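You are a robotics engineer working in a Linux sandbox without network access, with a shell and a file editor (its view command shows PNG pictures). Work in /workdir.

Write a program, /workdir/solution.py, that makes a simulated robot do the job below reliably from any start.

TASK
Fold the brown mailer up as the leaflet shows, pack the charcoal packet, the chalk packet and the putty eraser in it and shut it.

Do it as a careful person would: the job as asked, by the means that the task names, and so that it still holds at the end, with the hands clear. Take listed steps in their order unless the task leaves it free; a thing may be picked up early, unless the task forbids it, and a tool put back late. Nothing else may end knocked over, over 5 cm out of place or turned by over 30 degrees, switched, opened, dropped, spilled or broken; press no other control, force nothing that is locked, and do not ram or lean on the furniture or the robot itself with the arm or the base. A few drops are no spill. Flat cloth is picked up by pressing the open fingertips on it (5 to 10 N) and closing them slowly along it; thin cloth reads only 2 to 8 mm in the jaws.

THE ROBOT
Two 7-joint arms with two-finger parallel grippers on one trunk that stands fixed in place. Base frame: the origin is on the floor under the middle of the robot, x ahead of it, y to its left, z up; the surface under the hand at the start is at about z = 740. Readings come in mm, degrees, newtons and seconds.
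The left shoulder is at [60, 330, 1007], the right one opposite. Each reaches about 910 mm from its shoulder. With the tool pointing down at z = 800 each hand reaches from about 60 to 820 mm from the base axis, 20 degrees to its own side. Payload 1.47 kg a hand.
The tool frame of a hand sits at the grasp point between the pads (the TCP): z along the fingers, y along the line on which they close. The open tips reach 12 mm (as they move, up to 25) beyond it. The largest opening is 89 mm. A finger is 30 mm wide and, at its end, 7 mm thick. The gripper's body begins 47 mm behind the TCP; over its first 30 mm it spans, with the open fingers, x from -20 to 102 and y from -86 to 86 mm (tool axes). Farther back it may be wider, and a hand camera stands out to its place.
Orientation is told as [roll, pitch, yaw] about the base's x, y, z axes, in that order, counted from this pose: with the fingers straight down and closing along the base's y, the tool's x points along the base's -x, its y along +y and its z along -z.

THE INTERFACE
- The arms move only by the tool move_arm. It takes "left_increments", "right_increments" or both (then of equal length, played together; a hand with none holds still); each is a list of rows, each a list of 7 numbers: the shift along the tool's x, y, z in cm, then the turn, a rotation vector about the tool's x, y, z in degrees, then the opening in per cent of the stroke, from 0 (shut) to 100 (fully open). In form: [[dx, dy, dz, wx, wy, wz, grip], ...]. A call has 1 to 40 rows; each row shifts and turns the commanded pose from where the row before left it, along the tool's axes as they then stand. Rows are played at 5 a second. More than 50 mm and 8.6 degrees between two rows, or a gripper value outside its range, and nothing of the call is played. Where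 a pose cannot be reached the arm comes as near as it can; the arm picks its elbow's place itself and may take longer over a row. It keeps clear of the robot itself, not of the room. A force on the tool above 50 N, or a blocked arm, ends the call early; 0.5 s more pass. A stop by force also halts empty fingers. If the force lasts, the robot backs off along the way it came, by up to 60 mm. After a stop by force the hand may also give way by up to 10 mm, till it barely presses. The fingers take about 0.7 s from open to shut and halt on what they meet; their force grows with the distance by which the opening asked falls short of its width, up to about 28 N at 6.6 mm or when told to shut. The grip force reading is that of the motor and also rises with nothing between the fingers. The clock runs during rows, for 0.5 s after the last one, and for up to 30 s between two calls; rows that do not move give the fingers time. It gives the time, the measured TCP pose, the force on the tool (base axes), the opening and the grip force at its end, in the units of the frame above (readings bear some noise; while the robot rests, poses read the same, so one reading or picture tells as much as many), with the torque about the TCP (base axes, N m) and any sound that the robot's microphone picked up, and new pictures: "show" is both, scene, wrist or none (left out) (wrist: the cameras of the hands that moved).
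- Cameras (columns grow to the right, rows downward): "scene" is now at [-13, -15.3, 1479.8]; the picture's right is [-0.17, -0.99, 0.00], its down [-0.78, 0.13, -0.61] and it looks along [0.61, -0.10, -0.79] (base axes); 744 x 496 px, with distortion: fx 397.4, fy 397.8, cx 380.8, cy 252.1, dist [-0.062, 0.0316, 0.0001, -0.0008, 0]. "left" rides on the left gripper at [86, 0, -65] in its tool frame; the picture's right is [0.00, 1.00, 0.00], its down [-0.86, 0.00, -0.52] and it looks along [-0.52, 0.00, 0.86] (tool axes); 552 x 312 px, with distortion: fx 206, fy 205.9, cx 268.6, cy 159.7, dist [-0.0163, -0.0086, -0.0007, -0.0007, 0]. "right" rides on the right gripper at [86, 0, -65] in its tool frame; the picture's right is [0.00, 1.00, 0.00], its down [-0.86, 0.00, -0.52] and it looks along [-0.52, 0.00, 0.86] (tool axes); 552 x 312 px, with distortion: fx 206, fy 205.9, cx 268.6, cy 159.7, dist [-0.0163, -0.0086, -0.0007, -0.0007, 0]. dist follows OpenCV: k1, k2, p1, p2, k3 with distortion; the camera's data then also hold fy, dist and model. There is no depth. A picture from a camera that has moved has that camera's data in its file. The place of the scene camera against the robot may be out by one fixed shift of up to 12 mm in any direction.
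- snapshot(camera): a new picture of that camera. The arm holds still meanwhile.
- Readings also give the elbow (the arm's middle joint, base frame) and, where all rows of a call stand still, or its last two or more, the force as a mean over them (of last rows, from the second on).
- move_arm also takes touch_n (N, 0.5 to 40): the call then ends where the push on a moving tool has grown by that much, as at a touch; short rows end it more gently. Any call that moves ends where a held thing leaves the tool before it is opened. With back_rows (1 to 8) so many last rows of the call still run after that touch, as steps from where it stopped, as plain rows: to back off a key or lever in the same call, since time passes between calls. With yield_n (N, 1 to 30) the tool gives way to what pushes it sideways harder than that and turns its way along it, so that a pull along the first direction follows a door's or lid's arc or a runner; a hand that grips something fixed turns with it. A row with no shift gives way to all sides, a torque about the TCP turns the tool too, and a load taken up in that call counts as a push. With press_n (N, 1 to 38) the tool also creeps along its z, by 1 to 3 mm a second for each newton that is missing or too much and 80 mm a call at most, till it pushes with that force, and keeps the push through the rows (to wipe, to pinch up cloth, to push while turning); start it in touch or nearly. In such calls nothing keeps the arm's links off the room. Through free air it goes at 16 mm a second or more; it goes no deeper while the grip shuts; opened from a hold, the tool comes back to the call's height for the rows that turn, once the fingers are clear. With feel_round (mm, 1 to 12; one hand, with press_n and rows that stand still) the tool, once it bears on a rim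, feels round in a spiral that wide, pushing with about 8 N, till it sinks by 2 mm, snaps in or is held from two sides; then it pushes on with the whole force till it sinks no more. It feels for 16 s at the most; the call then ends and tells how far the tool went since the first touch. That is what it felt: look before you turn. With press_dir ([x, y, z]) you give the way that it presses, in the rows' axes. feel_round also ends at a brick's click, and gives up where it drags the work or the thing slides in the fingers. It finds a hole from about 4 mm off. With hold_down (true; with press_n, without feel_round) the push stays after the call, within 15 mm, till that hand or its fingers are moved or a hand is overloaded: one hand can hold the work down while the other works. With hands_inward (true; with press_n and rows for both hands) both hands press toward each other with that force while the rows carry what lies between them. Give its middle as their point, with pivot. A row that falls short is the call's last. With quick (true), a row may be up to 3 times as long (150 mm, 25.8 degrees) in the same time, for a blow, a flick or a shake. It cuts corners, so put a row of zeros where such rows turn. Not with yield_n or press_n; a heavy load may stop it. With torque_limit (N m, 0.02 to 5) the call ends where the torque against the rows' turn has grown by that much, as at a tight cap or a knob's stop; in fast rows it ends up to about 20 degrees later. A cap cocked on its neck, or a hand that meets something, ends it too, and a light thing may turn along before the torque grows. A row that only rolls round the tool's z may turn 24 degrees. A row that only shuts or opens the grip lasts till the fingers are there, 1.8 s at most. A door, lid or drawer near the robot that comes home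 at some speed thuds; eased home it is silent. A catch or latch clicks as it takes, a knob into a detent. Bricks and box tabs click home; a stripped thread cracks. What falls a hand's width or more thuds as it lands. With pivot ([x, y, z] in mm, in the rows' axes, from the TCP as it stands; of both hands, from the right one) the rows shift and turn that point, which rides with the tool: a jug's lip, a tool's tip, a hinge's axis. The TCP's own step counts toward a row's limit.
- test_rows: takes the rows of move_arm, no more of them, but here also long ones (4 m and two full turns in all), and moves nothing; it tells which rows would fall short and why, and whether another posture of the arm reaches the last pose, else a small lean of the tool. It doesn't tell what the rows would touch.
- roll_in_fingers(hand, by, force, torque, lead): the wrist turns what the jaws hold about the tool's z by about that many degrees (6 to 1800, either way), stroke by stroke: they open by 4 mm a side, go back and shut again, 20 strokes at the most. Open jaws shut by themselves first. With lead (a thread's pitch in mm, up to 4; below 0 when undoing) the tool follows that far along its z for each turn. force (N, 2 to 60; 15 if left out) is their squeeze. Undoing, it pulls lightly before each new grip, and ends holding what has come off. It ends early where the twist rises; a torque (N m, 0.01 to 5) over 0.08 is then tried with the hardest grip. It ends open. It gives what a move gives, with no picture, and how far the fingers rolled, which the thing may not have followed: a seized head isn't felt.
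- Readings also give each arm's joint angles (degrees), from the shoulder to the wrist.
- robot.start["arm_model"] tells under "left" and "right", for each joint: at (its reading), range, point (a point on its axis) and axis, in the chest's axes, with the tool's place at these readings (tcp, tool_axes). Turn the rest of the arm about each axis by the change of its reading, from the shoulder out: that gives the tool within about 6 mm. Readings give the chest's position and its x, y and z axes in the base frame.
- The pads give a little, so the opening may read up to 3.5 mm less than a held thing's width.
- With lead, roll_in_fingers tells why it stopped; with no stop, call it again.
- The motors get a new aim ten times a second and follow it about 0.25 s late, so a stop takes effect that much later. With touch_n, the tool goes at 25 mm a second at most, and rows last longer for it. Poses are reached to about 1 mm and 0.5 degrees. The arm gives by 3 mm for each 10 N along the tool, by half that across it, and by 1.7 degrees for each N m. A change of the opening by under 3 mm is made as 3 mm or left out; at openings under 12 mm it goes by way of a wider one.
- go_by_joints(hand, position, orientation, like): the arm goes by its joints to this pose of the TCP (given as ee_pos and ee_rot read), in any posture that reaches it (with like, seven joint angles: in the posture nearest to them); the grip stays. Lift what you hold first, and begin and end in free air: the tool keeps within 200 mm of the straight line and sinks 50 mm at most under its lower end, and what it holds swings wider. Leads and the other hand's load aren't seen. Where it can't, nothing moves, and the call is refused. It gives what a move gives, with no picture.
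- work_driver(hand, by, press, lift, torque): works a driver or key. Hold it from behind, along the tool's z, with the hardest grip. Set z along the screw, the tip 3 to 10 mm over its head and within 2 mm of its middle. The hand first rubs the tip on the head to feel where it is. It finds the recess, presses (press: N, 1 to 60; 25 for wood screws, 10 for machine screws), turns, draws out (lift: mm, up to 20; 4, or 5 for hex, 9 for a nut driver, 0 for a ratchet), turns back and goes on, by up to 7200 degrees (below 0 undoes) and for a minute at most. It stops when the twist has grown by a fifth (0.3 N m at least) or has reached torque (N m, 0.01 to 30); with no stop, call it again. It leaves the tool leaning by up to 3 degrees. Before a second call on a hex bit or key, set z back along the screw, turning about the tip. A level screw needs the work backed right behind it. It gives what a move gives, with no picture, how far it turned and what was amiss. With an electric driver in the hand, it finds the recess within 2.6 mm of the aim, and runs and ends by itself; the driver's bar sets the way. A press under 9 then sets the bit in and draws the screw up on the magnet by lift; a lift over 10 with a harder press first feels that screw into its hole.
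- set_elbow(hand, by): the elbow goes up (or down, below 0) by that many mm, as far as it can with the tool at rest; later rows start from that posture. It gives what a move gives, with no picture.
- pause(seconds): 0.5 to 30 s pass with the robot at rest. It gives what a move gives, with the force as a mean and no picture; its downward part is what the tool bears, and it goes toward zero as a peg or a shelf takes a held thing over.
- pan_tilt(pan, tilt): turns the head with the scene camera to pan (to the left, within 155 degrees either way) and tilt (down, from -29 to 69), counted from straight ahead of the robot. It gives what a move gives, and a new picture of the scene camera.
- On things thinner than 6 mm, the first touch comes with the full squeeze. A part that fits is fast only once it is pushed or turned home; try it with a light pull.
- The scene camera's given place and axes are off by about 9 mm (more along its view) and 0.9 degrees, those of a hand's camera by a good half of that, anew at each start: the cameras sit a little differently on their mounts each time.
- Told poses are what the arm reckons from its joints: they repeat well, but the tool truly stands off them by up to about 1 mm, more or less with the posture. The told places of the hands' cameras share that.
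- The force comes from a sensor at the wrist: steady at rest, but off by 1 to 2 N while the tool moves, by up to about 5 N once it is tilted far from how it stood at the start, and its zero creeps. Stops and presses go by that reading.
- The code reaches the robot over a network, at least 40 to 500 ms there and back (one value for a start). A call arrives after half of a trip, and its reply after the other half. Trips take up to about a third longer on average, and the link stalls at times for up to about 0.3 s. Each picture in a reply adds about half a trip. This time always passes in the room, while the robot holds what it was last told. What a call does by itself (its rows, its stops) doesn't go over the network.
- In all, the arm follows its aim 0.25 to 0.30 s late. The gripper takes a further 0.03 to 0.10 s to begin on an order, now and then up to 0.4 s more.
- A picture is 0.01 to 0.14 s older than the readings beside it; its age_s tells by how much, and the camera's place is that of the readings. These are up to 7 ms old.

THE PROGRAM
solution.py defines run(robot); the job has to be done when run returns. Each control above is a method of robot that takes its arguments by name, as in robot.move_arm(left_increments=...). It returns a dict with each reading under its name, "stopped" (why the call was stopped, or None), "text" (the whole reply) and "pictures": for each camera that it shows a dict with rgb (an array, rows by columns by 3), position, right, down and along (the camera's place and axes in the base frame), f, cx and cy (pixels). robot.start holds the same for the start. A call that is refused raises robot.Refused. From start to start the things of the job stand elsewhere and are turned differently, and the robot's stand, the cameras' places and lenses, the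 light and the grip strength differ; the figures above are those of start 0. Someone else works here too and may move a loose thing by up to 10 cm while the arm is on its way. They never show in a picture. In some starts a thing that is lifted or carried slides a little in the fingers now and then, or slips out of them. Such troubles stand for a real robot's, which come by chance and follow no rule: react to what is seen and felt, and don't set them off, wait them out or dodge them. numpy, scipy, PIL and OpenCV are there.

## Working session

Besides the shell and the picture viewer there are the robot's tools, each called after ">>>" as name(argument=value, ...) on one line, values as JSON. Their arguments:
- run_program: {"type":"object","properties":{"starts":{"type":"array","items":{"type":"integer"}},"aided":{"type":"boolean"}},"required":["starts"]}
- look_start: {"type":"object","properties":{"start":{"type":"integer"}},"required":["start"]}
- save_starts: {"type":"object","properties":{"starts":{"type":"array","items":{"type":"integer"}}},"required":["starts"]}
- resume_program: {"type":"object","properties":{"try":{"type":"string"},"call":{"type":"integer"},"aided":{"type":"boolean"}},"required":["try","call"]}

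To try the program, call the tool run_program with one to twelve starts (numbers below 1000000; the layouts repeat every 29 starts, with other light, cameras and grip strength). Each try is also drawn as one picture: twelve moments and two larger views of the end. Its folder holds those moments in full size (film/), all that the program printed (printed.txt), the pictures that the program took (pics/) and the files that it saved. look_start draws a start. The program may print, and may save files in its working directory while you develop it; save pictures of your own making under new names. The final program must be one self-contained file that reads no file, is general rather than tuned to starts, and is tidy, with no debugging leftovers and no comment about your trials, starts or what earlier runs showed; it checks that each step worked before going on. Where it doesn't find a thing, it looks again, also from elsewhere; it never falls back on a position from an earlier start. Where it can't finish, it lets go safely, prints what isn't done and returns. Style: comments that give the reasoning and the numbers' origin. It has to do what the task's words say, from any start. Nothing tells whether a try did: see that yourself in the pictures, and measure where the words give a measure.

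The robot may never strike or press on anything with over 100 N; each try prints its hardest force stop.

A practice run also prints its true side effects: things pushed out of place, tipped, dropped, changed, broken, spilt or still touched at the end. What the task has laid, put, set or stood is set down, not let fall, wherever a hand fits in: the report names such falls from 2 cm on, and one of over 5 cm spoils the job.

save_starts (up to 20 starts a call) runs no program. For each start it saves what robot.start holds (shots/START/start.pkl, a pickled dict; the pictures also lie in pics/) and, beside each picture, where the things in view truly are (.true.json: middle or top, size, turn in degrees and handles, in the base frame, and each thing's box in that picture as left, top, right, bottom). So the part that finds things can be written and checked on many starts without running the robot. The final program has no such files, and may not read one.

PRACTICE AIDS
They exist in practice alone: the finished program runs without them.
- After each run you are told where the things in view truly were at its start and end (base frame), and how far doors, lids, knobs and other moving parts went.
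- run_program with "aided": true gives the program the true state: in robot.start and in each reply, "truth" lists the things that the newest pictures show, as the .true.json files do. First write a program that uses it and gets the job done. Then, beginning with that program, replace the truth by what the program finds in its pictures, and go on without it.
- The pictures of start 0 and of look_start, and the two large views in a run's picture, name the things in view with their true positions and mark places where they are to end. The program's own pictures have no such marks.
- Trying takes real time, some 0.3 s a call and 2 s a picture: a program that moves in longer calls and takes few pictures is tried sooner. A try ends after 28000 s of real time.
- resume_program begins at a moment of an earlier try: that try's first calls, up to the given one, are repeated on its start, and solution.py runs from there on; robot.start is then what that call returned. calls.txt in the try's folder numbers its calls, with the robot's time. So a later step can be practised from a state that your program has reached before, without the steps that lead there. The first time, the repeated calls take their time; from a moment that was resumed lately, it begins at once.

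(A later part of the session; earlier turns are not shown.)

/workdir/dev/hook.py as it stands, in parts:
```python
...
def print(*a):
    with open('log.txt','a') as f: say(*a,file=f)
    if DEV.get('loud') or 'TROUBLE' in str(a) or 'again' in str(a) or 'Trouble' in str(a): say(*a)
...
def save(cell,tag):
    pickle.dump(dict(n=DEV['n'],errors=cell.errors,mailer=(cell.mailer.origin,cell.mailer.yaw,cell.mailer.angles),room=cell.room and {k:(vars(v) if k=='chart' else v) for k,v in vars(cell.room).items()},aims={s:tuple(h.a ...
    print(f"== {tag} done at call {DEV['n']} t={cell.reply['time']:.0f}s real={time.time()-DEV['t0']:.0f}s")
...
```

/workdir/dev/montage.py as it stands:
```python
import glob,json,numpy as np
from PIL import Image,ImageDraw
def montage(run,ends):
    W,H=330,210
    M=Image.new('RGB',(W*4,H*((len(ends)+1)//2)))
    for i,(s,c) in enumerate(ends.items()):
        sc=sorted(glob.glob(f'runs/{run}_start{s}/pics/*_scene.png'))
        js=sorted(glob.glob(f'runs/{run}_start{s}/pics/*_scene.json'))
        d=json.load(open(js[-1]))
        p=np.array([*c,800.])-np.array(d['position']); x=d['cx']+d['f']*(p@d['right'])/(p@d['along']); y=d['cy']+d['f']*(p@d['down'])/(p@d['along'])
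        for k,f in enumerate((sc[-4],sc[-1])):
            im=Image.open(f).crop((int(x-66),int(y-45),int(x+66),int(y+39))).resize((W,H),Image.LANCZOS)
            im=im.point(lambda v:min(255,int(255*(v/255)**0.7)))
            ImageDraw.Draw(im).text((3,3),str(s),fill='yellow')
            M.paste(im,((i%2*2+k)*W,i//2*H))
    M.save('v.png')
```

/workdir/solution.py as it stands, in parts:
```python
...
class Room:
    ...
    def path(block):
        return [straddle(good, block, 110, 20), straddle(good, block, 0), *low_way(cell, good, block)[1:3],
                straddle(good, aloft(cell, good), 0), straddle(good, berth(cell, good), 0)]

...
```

View /workdir/v.png

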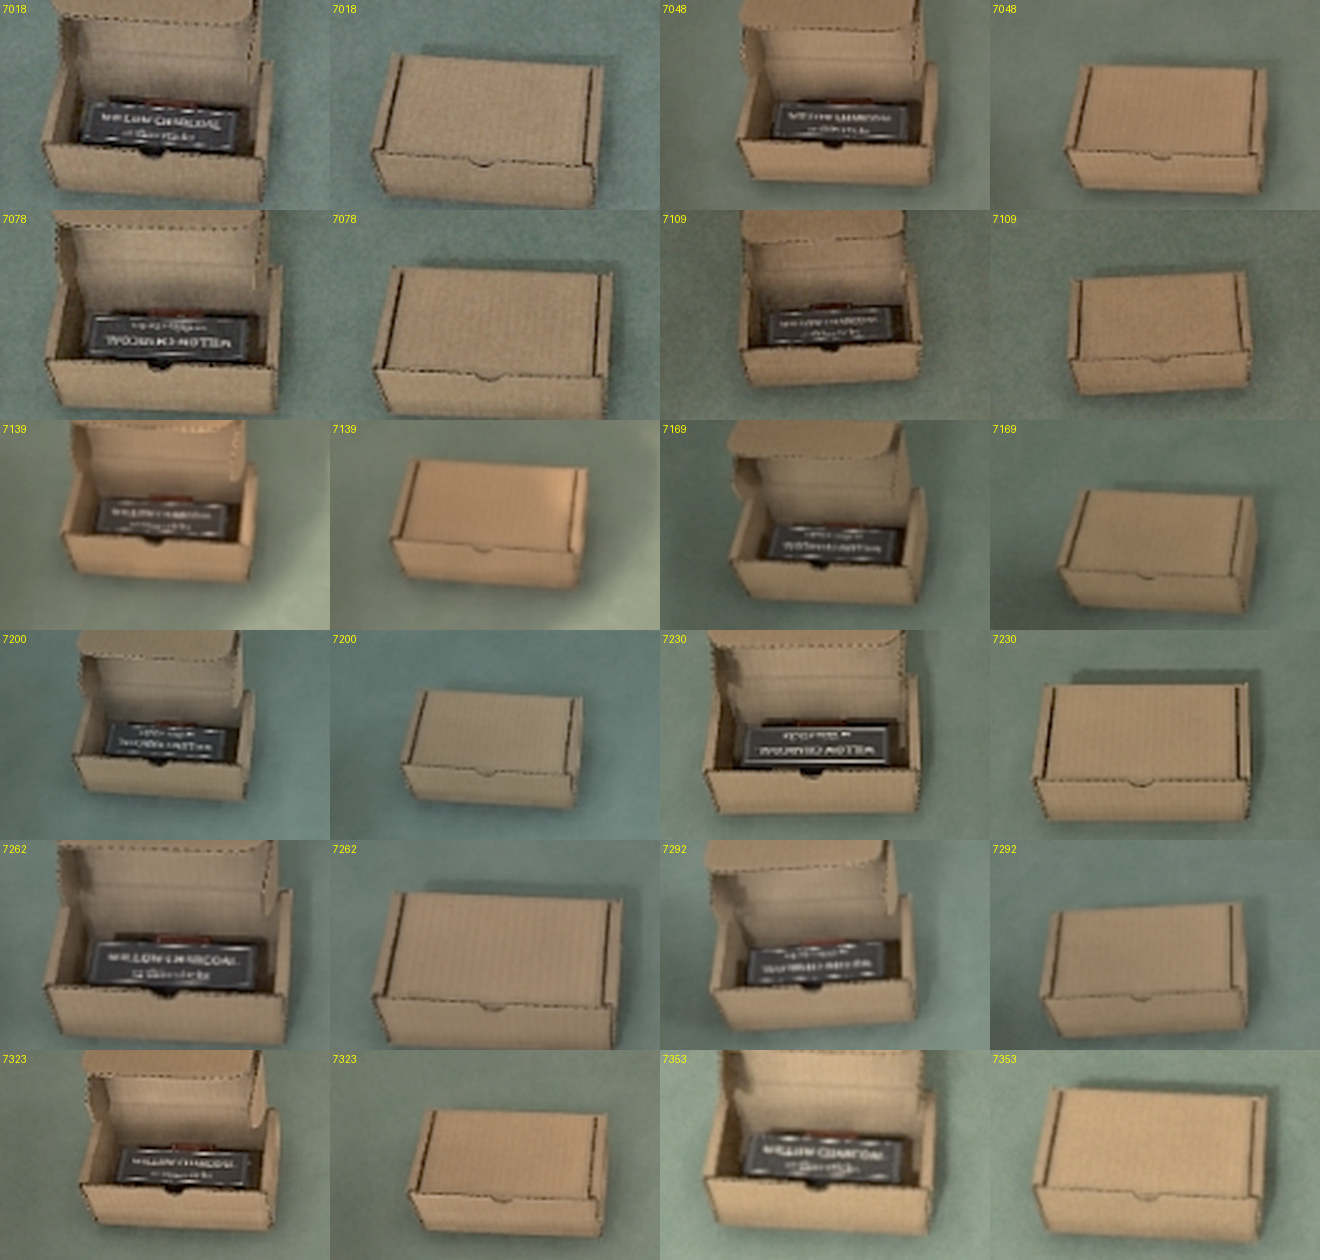

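>>> run_program(starts=[7383,7414,7445,7476,7507])

```text
start 7383: the program ran to its end; ended at 1200 s after 561 calls; force stops 0; side effects: none; picture: runs/138_start7383/film.png
truly, at the start (base frame, mm): brown mailer middle [324.0, 181.0, 741.0], turned -110.0 degrees; charcoal packet middle [397.0, -120.0, 757.0], turned 45.0 degrees; brown mailer inside top [328.0, 180.0, 743.0], turned -110.0 degrees; chalk packet middle [455.0, -184.0, 757.0], turned 42.0 degrees; putty eraser middle [509.0, -245.0, 757.0], turned 39.0 degrees; goods board middle [452.0, -181.0, 750.0], turned 42.0 degrees; brown mailer back wall middle [407.0, 151.0, 741.0], turned to -0.0 degrees (shut 90.0, open 0.0); brown mailer left back ear middle [445.0, 257.0, 741.0], turned to 0.0 degrees (shut 90.0, open 0.0); brown mailer left outer wall middle [369.0, 303.0, 741.0], turned to -0.0 degrees (shut 90.0, open 0.0); brown mailer right lid wing middle [449.0, 19.0, 741.0], turned to 0.0 degrees (shut 90.0, open 0.0); brown mailer left lid wing middle [525.0, 223.0, 741.0], turned to 0.0 degrees (shut 90.0, open 0.0); brown mailer lid middle [488.0, 121.0, 741.0], turned to -0.0 degrees (shut 90.0, open 0.0); brown mailer left wall top middle [383.0, 341.0, 741.0], turned to 0.0 degrees (shut 90.0, open 0.0); brown mailer right back ear middle [366.0, 46.0, 741.0], turned to 0.0 degrees (shut 90.0, open 0.0); brown mailer left inner wall middle [397.0, 377.0, 741.0], turned to 0.0 degrees (shut 90.0, open 0.0); brown mailer left front ear middle [282.0, 317.0, 741.0], turned to -0.0 degrees (shut 90.0, open 0.0)
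truly, at the end (base frame, mm): brown mailer right wall top middle [436.0, 136.0, 815.0], turned to 89.3 degrees (shut 90.0, open 0.0); brown mailer left wall top middle [415.0, 315.0, 814.0], turned to 92.6 degrees (shut 90.0, open 0.0); brown mailer right outer wall middle [436.0, 133.0, 778.0], turned to 89.6 degrees (shut 90.0, open 0.0); brown mailer right lid wing middle [437.0, 147.0, 786.0], turned to 95.9 degrees (shut 90.0, open 0.0); brown mailer left outer wall middle [414.0, 318.0, 778.0], turned to 89.6 degrees (shut 90.0, open 0.0); brown mailer left inner wall middle [415.0, 311.0, 779.0], turned to 86.9 degrees (shut 90.0, open 0.0); goods board middle [452.0, -182.0, 750.0], turned 42.0 degrees; brown mailer lid middle [426.0, 226.0, 812.0], turned to 91.5 degrees (shut 90.0, open 0.0); brown mailer front wall middle [374.0, 219.0, 778.0], turned to 89.3 degrees (shut 90.0, open 0.0); brown mailer back wall middle [476.0, 231.0, 778.0], turned to 91.0 degrees (shut 90.0, open 0.0)
truly, parts that move: brown mailer back wall turns from 90 (shut) to 0 (open) degrees: -0 at the start, -0 to 91.1 on the way, 91 at the end; brown mailer left back ear turns from 90 (shut) to 0 (open) degrees: 0 at the start, -1.3 to 141.7 on the way, 89.5 at the end; brown mailer left outer wall turns from 90 (shut) to 0 (open) degrees: -0 at the start, -0 to 90.3 on the way, 89.6 at the end; brown mailer right lid wing turns from 90 (shut) to 0 (open) degrees: 0 at the start, 0 to 160.6 on the way, 95.9 at the end; brown mailer left lid wing turns from 90 (shut) to 0 (open) degrees: 0 at the start, -6.8 to 161.8 on the way, 96.5 at the end; brown mailer lid turns from 90 (shut) to 0 (open) degrees: -0 at the start, -3.2 to 91.5 on the way, 91.5 at the end; brown mailer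 left wall top turns from 90 (shut) to 0 (open) degrees: 0 at the start, -0.1 to 99.2 on the way, 92.6 at the end; brown mailer right back ear turns from 90 (shut) to 0 (open) degrees: 0 at the start, -3.7 to 140.4 on the way, 89.5 at the end
The mailer is folded, packed and shut.

start 7414: the program ran to its end; ended at 1078 s after 561 calls; force stops 0; side effects: none; picture: runs/138_start7414/film.png
truly, at the start (base frame, mm): brown mailer middle [357.0, 189.0, 741.0], turned -72.0 degrees; charcoal packet middle [483.0, -201.0, 757.0], turned 7.0 degrees; brown mailer inside top [361.0, 190.0, 743.0], turned -72.0 degrees; chalk packet middle [488.0, -287.0, 757.0], turned 3.0 degrees; putty eraser middle [493.0, -369.0, 757.0], turned 0.0 degrees; brown mailer right back ear middle [474.0, 108.0, 741.0], turned to 0.0 degrees (shut 90.0, open 0.0); brown mailer back wall middle [441.0, 216.0, 741.0], turned to -0.0 degrees (shut 90.0, open 0.0); brown mailer right outer wall middle [397.0, 65.0, 741.0], turned to -0.0 degrees (shut 90.0, open 0.0); brown mailer right lid wing middle [556.0, 138.0, 741.0], turned to 0.0 degrees (shut 90.0, open 0.0); brown mailer right wall top middle [409.0, 27.0, 741.0], turned to 0.0 degrees (shut 90.0, open 0.0); brown mailer lid middle [523.0, 242.0, 741.0], turned to -0.0 degrees (shut 90.0, open 0.0); goods board middle [488.0, -283.0, 750.0], turned 3.0 degrees; brown mailer right inner wall middle [421.0, -10.0, 741.0], turned to 0.0 degrees (shut 90.0, open 0.0); brown mailer right front ear middle [309.0, 55.0, 741.0], turned to -0.0 degrees (shut 90.0, open 0.0); brown mailer front wall middle [274.0, 162.0, 741.0], turned to -0.0 degrees (shut 90.0, open 0.0); brown mailer left back ear middle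 [405.0, 322.0, 741.0], turned to 0.0 degrees (shut 90.0, open 0.0)
truly, at the end (base frame, mm): brown mailer right wall top middle [401.0, 27.0, 815.0], turned to 88.1 degrees (shut 90.0, open 0.0); brown mailer left wall top middle [410.0, 207.0, 814.0], turned to 91.3 degrees (shut 90.0, open 0.0); brown mailer right outer wall middle [401.0, 23.0, 778.0], turned to 89.6 degrees (shut 90.0, open 0.0); brown mailer left outer wall middle [411.0, 210.0, 778.0], turned to 89.6 degrees (shut 90.0, open 0.0); brown mailer left inner wall middle [410.0, 203.0, 779.0], turned to 88.1 degrees (shut 90.0, open 0.0); goods board middle [488.0, -283.0, 750.0], turned 3.0 degrees; brown mailer lid middle [406.0, 117.0, 812.0], turned to 91.5 degrees (shut 90.0, open 0.0); brown mailer front wall middle [354.0, 120.0, 778.0], turned to 89.3 degrees (shut 90.0, open 0.0); brown mailer back wall middle [456.0, 114.0, 778.0], turned to 91.0 degrees (shut 90.0, open 0.0)
truly, parts that move: brown mailer right back ear turns from 90 (shut) to 0 (open) degrees: 0 at the start, -4.5 to 143.8 on the way, 89.4 at the end; brown mailer back wall turns from 90 (shut) to 0 (open) degrees: -0 at the start, -0 to 91.1 on the way, 91 at the end; brown mailer right outer wall turns from 90 (shut) to 0 (open) degrees: -0 at the start, -0 to 90.3 on the way, 89.6 at the end; brown mailer right lid wing turns from 90 (shut) to 0 (open) degrees: 0 at the start, 0 to 157.7 on the way, 94.1 at the end; brown mailer right wall top turns from 90 (shut) to 0 (open) degrees: 0 at the start, -0.3 to 98.9 on the way, 88.1 at the end; brown mailer lid turns from 90 (shut) to 0 (open) degrees: -0 at the start, -2.8 to 91.5 on the way, 91.5 at the end; brown mailer right inner wall turns from 90 (shut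) to 0 (open) degrees: 0 at the start, 0 to 108.6 on the way, 91.3 at the end; brown mailer right front ear turns from 90 (shut) to 0 (open) degrees: -0 at the start, -0.2 to 144.8 on the way, 89.5 at the end
The chalk packet: the fingers do not get down beside it. Trying again.
The mailer is folded, packed and shut.

start 7445: the program ran to its end; ended at 1128 s after 546 calls; force stops 0; side effects: none; picture: runs/138_start7445/film.png
truly, at the start (base frame, mm): brown mailer middle [482.0, 219.0, 741.0], turned -106.0 degrees; charcoal packet middle [572.0, -239.0, 757.0], turned 145.0 degrees; brown mailer inside top [486.0, 218.0, 743.0], turned -106.0 degrees; chalk packet middle [626.0, -171.0, 757.0], turned 142.0 degrees; putty eraser middle [676.0, -107.0, 757.0], turned 138.0 degrees; brown mailer back wall middle [567.0, 196.0, 741.0], turned to -0.0 degrees (shut 90.0, open 0.0); brown mailer right back ear middle [535.0, 88.0, 741.0], turned to 0.0 degrees (shut 90.0, open 0.0); brown mailer right outer wall middle [447.0, 94.0, 741.0], turned to -0.0 degrees (shut 90.0, open 0.0); goods board middle [623.0, -174.0, 750.0], turned 142.0 degrees; brown mailer front wall middle [397.0, 243.0, 741.0], turned to -0.0 degrees (shut 90.0, open 0.0); brown mailer left back ear middle [595.0, 305.0, 741.0], turned to 0.0 degrees (shut 90.0, open 0.0); brown mailer lid middle [650.0, 173.0, 741.0], turned to -0.0 degrees (shut 90.0, open 0.0); brown mailer left outer wall middle [516.0, 345.0, 741.0], turned to -0.0 degrees (shut 90.0, open 0.0); brown mailer right front ear middle [368.0, 134.0, 741.0], turned to -0.0 degrees (shut 90.0, open 0.0); brown mailer right wall top middle [436.0, 56.0, 741.0], turned to 0.0 degrees (shut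 90.0, open 0.0); brown mailer right lid wing middle [620.0, 68.0, 741.0], turned to 0.0 degrees (shut 90.0, open 0.0)
truly, at the end (base frame, mm): brown mailer right wall top middle [441.0, 86.0, 815.0], turned to 88.3 degrees (shut 90.0, open 0.0); brown mailer left wall top middle [431.0, 266.0, 814.0], turned to 92.1 degrees (shut 90.0, open 0.0); brown mailer right outer wall middle [442.0, 82.0, 778.0], turned to 89.6 degrees (shut 90.0, open 0.0); brown mailer left outer wall middle [430.0, 269.0, 778.0], turned to 89.6 degrees (shut 90.0, open 0.0); brown mailer left inner wall middle [431.0, 262.0, 779.0], turned to 87.3 degrees (shut 90.0, open 0.0); brown mailer lid middle [436.0, 176.0, 812.0], turned to 91.5 degrees (shut 90.0, open 0.0); brown mailer front wall middle [384.0, 173.0, 778.0], turned to 89.3 degrees (shut 90.0, open 0.0); brown mailer back wall middle [487.0, 179.0, 778.0], turned to 91.0 degrees (shut 90.0, open 0.0); goods board middle [623.0, -174.0, 750.0], turned 142.0 degrees
truly, parts that move: brown mailer back wall turns from 90 (shut) to 0 (open) degrees: -0 at the start, -0 to 91.1 on the way, 91 at the end; brown mailer right back ear turns from 90 (shut) to 0 (open) degrees: 0 at the start, -3.7 to 143 on the way, 89.5 at the end; brown mailer right outer wall turns from 90 (shut) to 0 (open) degrees: -0 at the start, -0 to 90.3 on the way, 89.6 at the end; brown mailer front wall turns from 90 (shut) to 0 (open) degrees: -0 at the start, -0 to 133.1 on the way, 89.3 at the end; brown mailer left back ear turns from 90 (shut) to 0 (open) degrees: 0 at the start, -1.3 to 138.7 on the way, 89.5 at the end; brown mailer lid turns from 90 (shut) to 0 (open) degrees: -0 at the start, -2.7 to 91.5 on the way, 91.5 at the end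; brown mailer left outer wall turns from 90 (shut) to 0 (open) degrees: -0 at the start, -0 to 90.3 on the way, 89.6 at the end; brown mailer right front ear turns from 90 (shut) to 0 (open) degrees: -0 at the start, -0 to 147.7 on the way, 89.5 at the end
The mailer is folded, packed and shut.

start 7476: the program ran to its end; ended at 990 s after 538 calls; force stops 0; side effects: none; picture: runs/138_start7476/film.png
truly, at the start (base frame, mm): brown mailer middle [370.0, 294.0, 741.0], turned -114.0 degrees; charcoal packet middle [389.0, -241.0, 757.0], turned -175.0 degrees; brown mailer inside top [374.0, 292.0, 743.0], turned -114.0 degrees; chalk packet middle [386.0, -155.0, 757.0], turned -178.0 degrees; putty eraser middle [383.0, -73.0, 757.0], turned 179.0 degrees; brown mailer back wall middle [451.0, 258.0, 741.0], turned to -0.0 degrees (shut 90.0, open 0.0); brown mailer lid middle [529.0, 222.0, 741.0], turned to -0.0 degrees (shut 90.0, open 0.0); brown mailer left back ear middle [495.0, 361.0, 741.0], turned to 0.0 degrees (shut 90.0, open 0.0); goods board middle [386.0, -159.0, 750.0], turned -178.0 degrees; brown mailer right back ear middle [403.0, 156.0, 741.0], turned to 0.0 degrees (shut 90.0, open 0.0); brown mailer left lid wing middle [573.0, 322.0, 741.0], turned to 0.0 degrees (shut 90.0, open 0.0); brown mailer left outer wall middle [424.0, 413.0, 741.0], turned to -0.0 degrees (shut 90.0, open 0.0); brown mailer right lid wing middle [484.0, 123.0, 741.0], turned to 0.0 degrees (shut 90.0, open 0.0); brown mailer right outer wall middle [317.0, 175.0, 741.0], turned to -0.0 degrees (shut 90.0, open 0.0); brown mailer front wall middle [290.0, 330.0, 741.0], turned to -0.0 degrees (shut 90.0, open 0.0); brown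 mailer left wall top middle [440.0, 449.0, 741.0], turned to 0.0 degrees (shut 90.0, open 0.0)
truly, at the end (base frame, mm): brown mailer right wall top middle [425.0, 144.0, 815.0], turned to 86.8 degrees (shut 90.0, open 0.0); brown mailer left wall top middle [430.0, 325.0, 814.0], turned to 92.6 degrees (shut 90.0, open 0.0); brown mailer right outer wall middle [425.0, 141.0, 778.0], turned to 89.6 degrees (shut 90.0, open 0.0); brown mailer right lid wing middle [428.0, 155.0, 786.0], turned to 95.7 degrees (shut 90.0, open 0.0); brown mailer left outer wall middle [430.0, 328.0, 778.0], turned to 89.6 degrees (shut 90.0, open 0.0); goods board middle [386.0, -159.0, 750.0], turned -178.0 degrees; brown mailer left inner wall middle [430.0, 321.0, 779.0], turned to 86.9 degrees (shut 90.0, open 0.0); brown mailer lid middle [428.0, 235.0, 812.0], turned to 91.5 degrees (shut 90.0, open 0.0); brown mailer front wall middle [376.0, 236.0, 778.0], turned to 89.3 degrees (shut 90.0, open 0.0)
truly, parts that move: brown mailer back wall turns from 90 (shut) to 0 (open) degrees: -0 at the start, -0 to 91.1 on the way, 91 at the end; brown mailer lid turns from 90 (shut) to 0 (open) degrees: -0 at the start, -2.9 to 91.5 on the way, 91.5 at the end; brown mailer left back ear turns from 90 (shut) to 0 (open) degrees: 0 at the start, -1.2 to 140.8 on the way, 89.5 at the end; brown mailer right back ear turns from 90 (shut) to 0 (open) degrees: 0 at the start, -4.3 to 142.3 on the way, 89.5 at the end; brown mailer left lid wing turns from 90 (shut) to 0 (open) degrees: 0 at the start, -5.9 to 154 on the way, 91.7 at the end; brown mailer left outer wall turns from 90 (shut) to 0 (open) degrees: -0 at the start, -0 to 90.3 on the way, 89.6 at the end; brown mailer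 right lid wing turns from 90 (shut) to 0 (open) degrees: 0 at the start, 0 to 160.5 on the way, 95.7 at the end; brown mailer right outer wall turns from 90 (shut) to 0 (open) degrees: -0 at the start, -0 to 90.3 on the way, 89.6 at the end
The mailer is folded, packed and shut.

start 7507: the program ran to its end; ended at 1116 s after 530 calls; force stops 0; side effects: none; picture: runs/138_start7507/film.png
truly, at the start (base frame, mm): brown mailer middle [437.0, 282.0, 741.0], turned -56.0 degrees; charcoal packet middle [633.0, -224.0, 757.0], turned -134.0 degrees; brown mailer inside top [440.0, 284.0, 743.0], turned -56.0 degrees; chalk packet middle [575.0, -161.0, 757.0], turned -138.0 degrees; putty eraser middle [520.0, -100.0, 757.0], turned -141.0 degrees; brown mailer front wall middle [364.0, 233.0, 741.0], turned to -0.0 degrees (shut 90.0, open 0.0); goods board middle [578.0, -164.0, 750.0], turned -138.0 degrees; brown mailer right front ear middle [427.0, 140.0, 741.0], turned to -0.0 degrees (shut 90.0, open 0.0); brown mailer left front ear middle [302.0, 328.0, 741.0], turned to -0.0 degrees (shut 90.0, open 0.0); brown mailer right outer wall middle [509.0, 173.0, 741.0], turned to -0.0 degrees (shut 90.0, open 0.0); brown mailer left outer wall middle [365.0, 390.0, 741.0], turned to -0.0 degrees (shut 90.0, open 0.0); brown mailer back wall middle [510.0, 331.0, 741.0], turned to -0.0 degrees (shut 90.0, open 0.0); brown mailer right wall top middle [531.0, 140.0, 741.0], turned to 0.0 degrees (shut 90.0, open 0.0); brown mailer right back ear middle [571.0, 236.0, 741.0], turned to 0.0 degrees (shut 90.0, open 0.0); brown mailer left wall top middle [343.0, 423.0, 741.0], turned to 0.0 degrees (shut 90.0, open 0.0); brown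 mailer left back ear middle [446.0, 423.0, 741.0], turned to 0.0 degrees (shut 90.0, open 0.0)
truly, at the end (base frame, mm): brown mailer right wall top middle [439.0, 104.0, 815.0], turned to 88.4 degrees (shut 90.0, open 0.0); brown mailer left wall top middle [442.0, 285.0, 814.0], turned to 92.0 degrees (shut 90.0, open 0.0); brown mailer right outer wall middle [439.0, 101.0, 778.0], turned to 89.6 degrees (shut 90.0, open 0.0); brown mailer right lid wing middle [442.0, 115.0, 786.0], turned to 95.2 degrees (shut 90.0, open 0.0); brown mailer left outer wall middle [442.0, 288.0, 778.0], turned to 89.6 degrees (shut 90.0, open 0.0); brown mailer left inner wall middle [442.0, 281.0, 779.0], turned to 87.4 degrees (shut 90.0, open 0.0); brown mailer lid middle [441.0, 195.0, 813.0], turned to 91.2 degrees (shut 90.0, open 0.0); goods board middle [578.0, -164.0, 750.0], turned -138.0 degrees; brown mailer front wall middle [389.0, 195.0, 778.0], turned to 89.3 degrees (shut 90.0, open 0.0); brown mailer back wall middle [491.0, 194.0, 778.0], turned to 91.0 degrees (shut 90.0, open 0.0)
truly, parts that move: brown mailer front wall turns from 90 (shut) to 0 (open) degrees: -0 at the start, -0 to 134.1 on the way, 89.3 at the end; brown mailer right front ear turns from 90 (shut) to 0 (open) degrees: -0 at the start, -0 to 145.5 on the way, 89.5 at the end; brown mailer left front ear turns from 90 (shut) to 0 (open) degrees: -0 at the start, -0 to 139.4 on the way, 89.5 at the end; brown mailer right outer wall turns from 90 (shut) to 0 (open) degrees: -0 at the start, -0 to 90.3 on the way, 89.6 at the end; brown mailer left outer wall turns from 90 (shut) to 0 (open) degrees: -0 at the start, -0 to 90.3 on the way, 89.6 at the end; brown mailer back wall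 turns from 90 (shut) to 0 (open) degrees: -0 at the start, -0 to 91.1 on the way, 91 at the end; brown mailer right wall top turns from 90 (shut) to 0 (open) degrees: 0 at the start, -0.3 to 99.3 on the way, 88.4 at the end; brown mailer right back ear turns from 90 (shut) to 0 (open) degrees: 0 at the start, -4.6 to 136.3 on the way, 89.5 at the end
The mailer is folded, packed and shut.
```

```bash
cd /workdir; cmp solution.py runs/138_start7383/solution.py && echo same; grep -c "DEV\|pickle\|open(" solution.py; python3 -B -c "
import sys; sys.path.insert(0,'dev')
from montage import *
montage(138,{7383:(426,226),7414:(406,117),7445:(436,176),7476:(428,235),7507:(441,195)})
# whole-table end views of all 29, to see that no good is left outside
fs=[sorted(glob.glob(d+'/pics/*_scene.png'))[-1] for d in sorted(glob.glob('runs/13[678]_start*'))]
M=Image.new('RGB',(320*5,190*6))
for i,f in enumerate(fs):
    im=Image.open(f); w,h=im.size
    im=im.crop((int(w*.2),int(h*.17),int(w*.87),int(h*.75))).resize((320,190),Image.LANCZOS).point(lambda v:int(255*(v/255)**0.75))
    ImageDraw.Draw(im).text((3,3),f.split('/')[1][9:],fill='yellow'); M.paste(im,(i%5*320,i//5*190))
M.save('v2.png'); print(len(fs))
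"; grep -h -v "^The mailer is folded" runs/13[678]_start*/printed.txt
```

```text
same
0
29
The charcoal packet: it has slipped out of the fingers. Trying again.
The chalk packet: it has moved. Trying again.
The putty eraser: it has moved. Trying again.
The putty eraser: it has moved. Trying again.
The chalk packet: the fingers do not get down beside it. Trying again.
```

View /workdir/v.png

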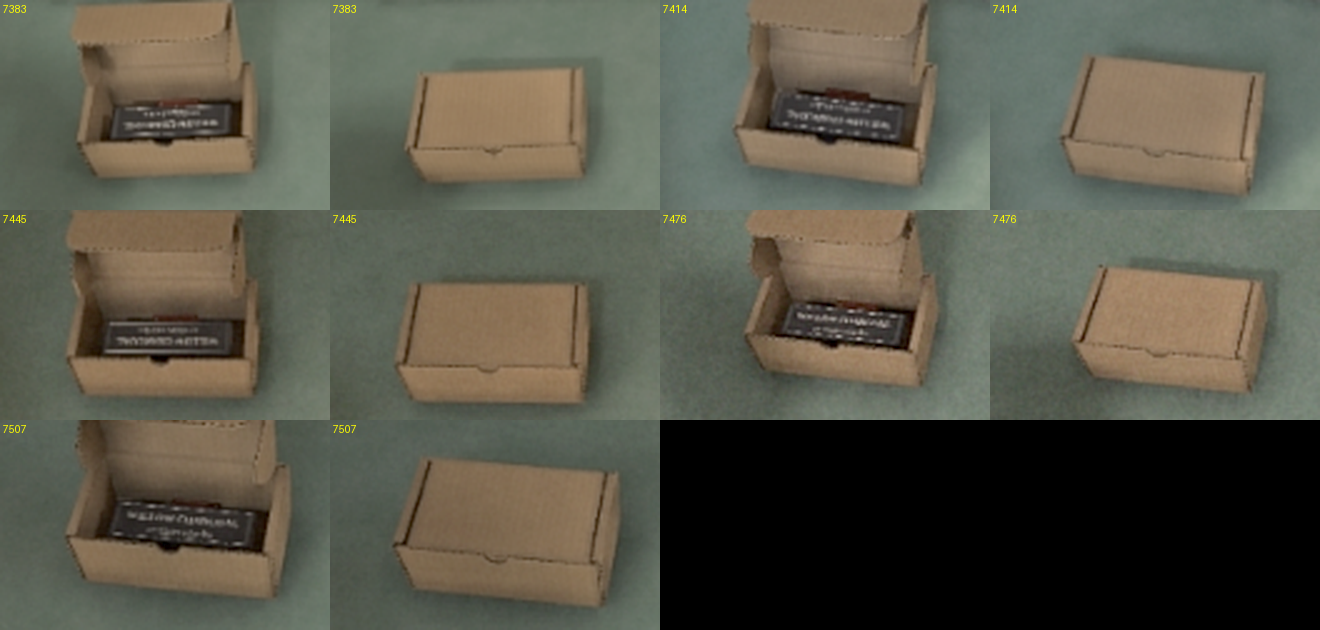

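View /workdir/v2.png

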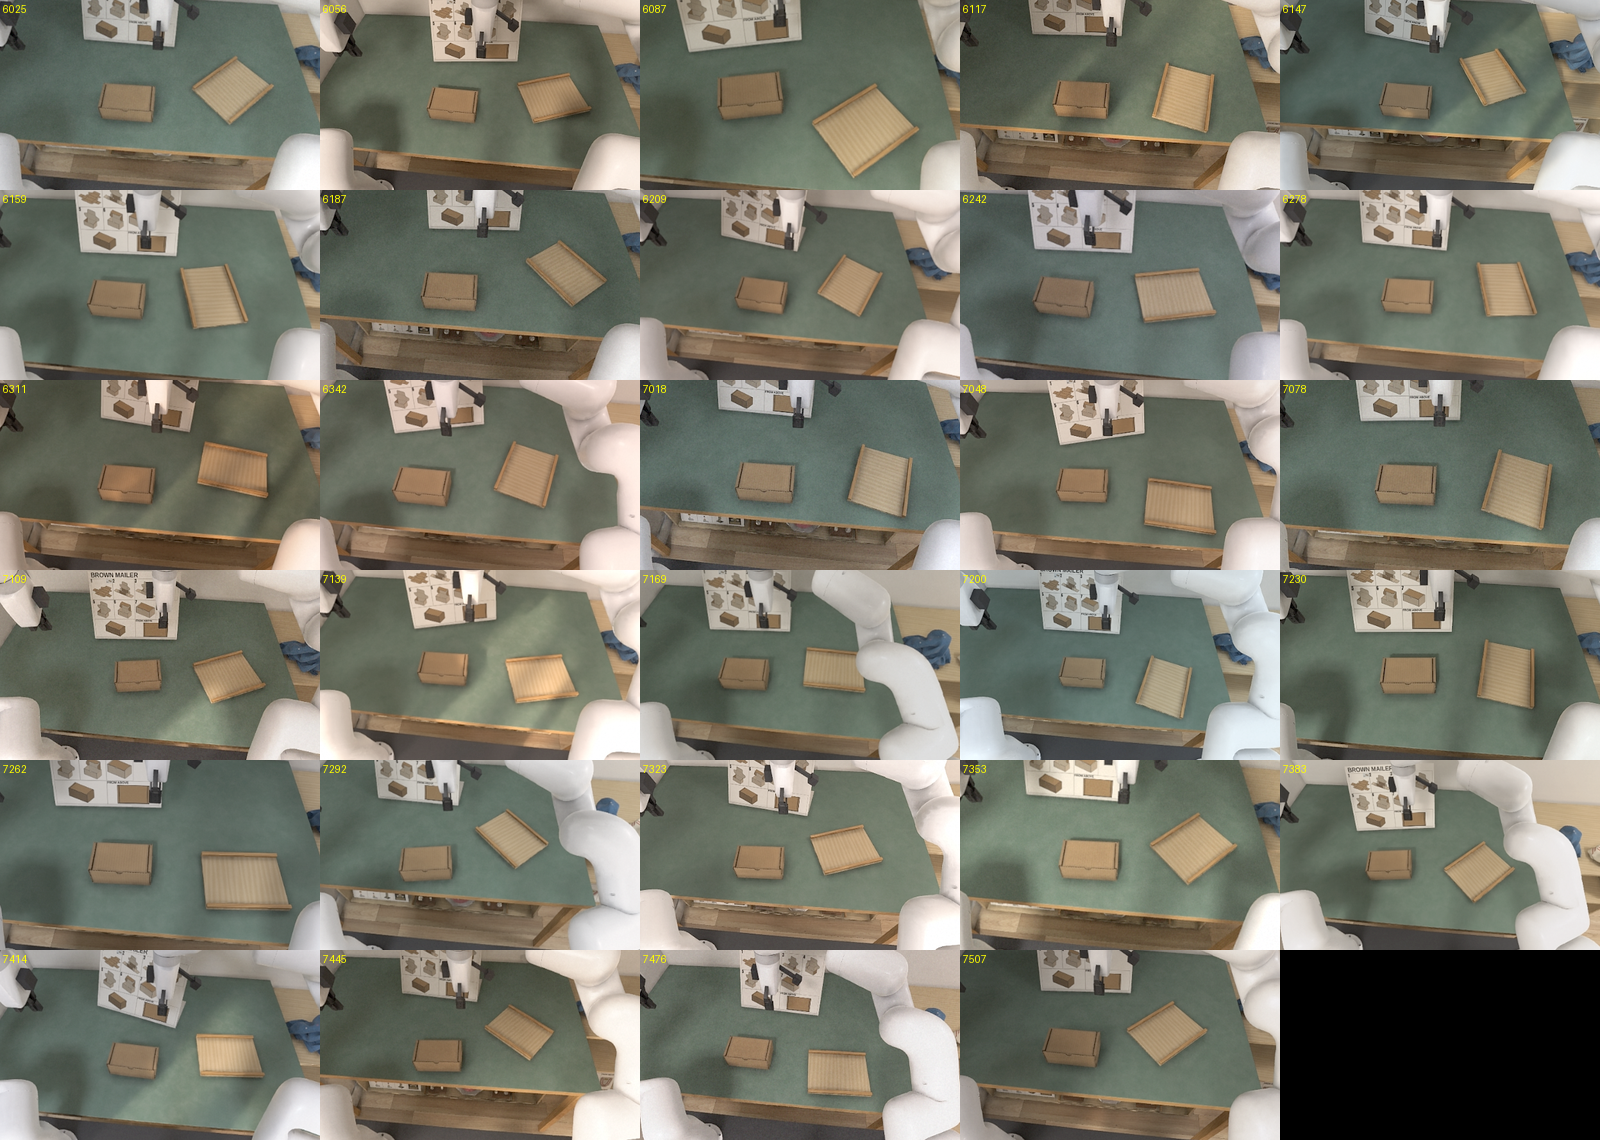

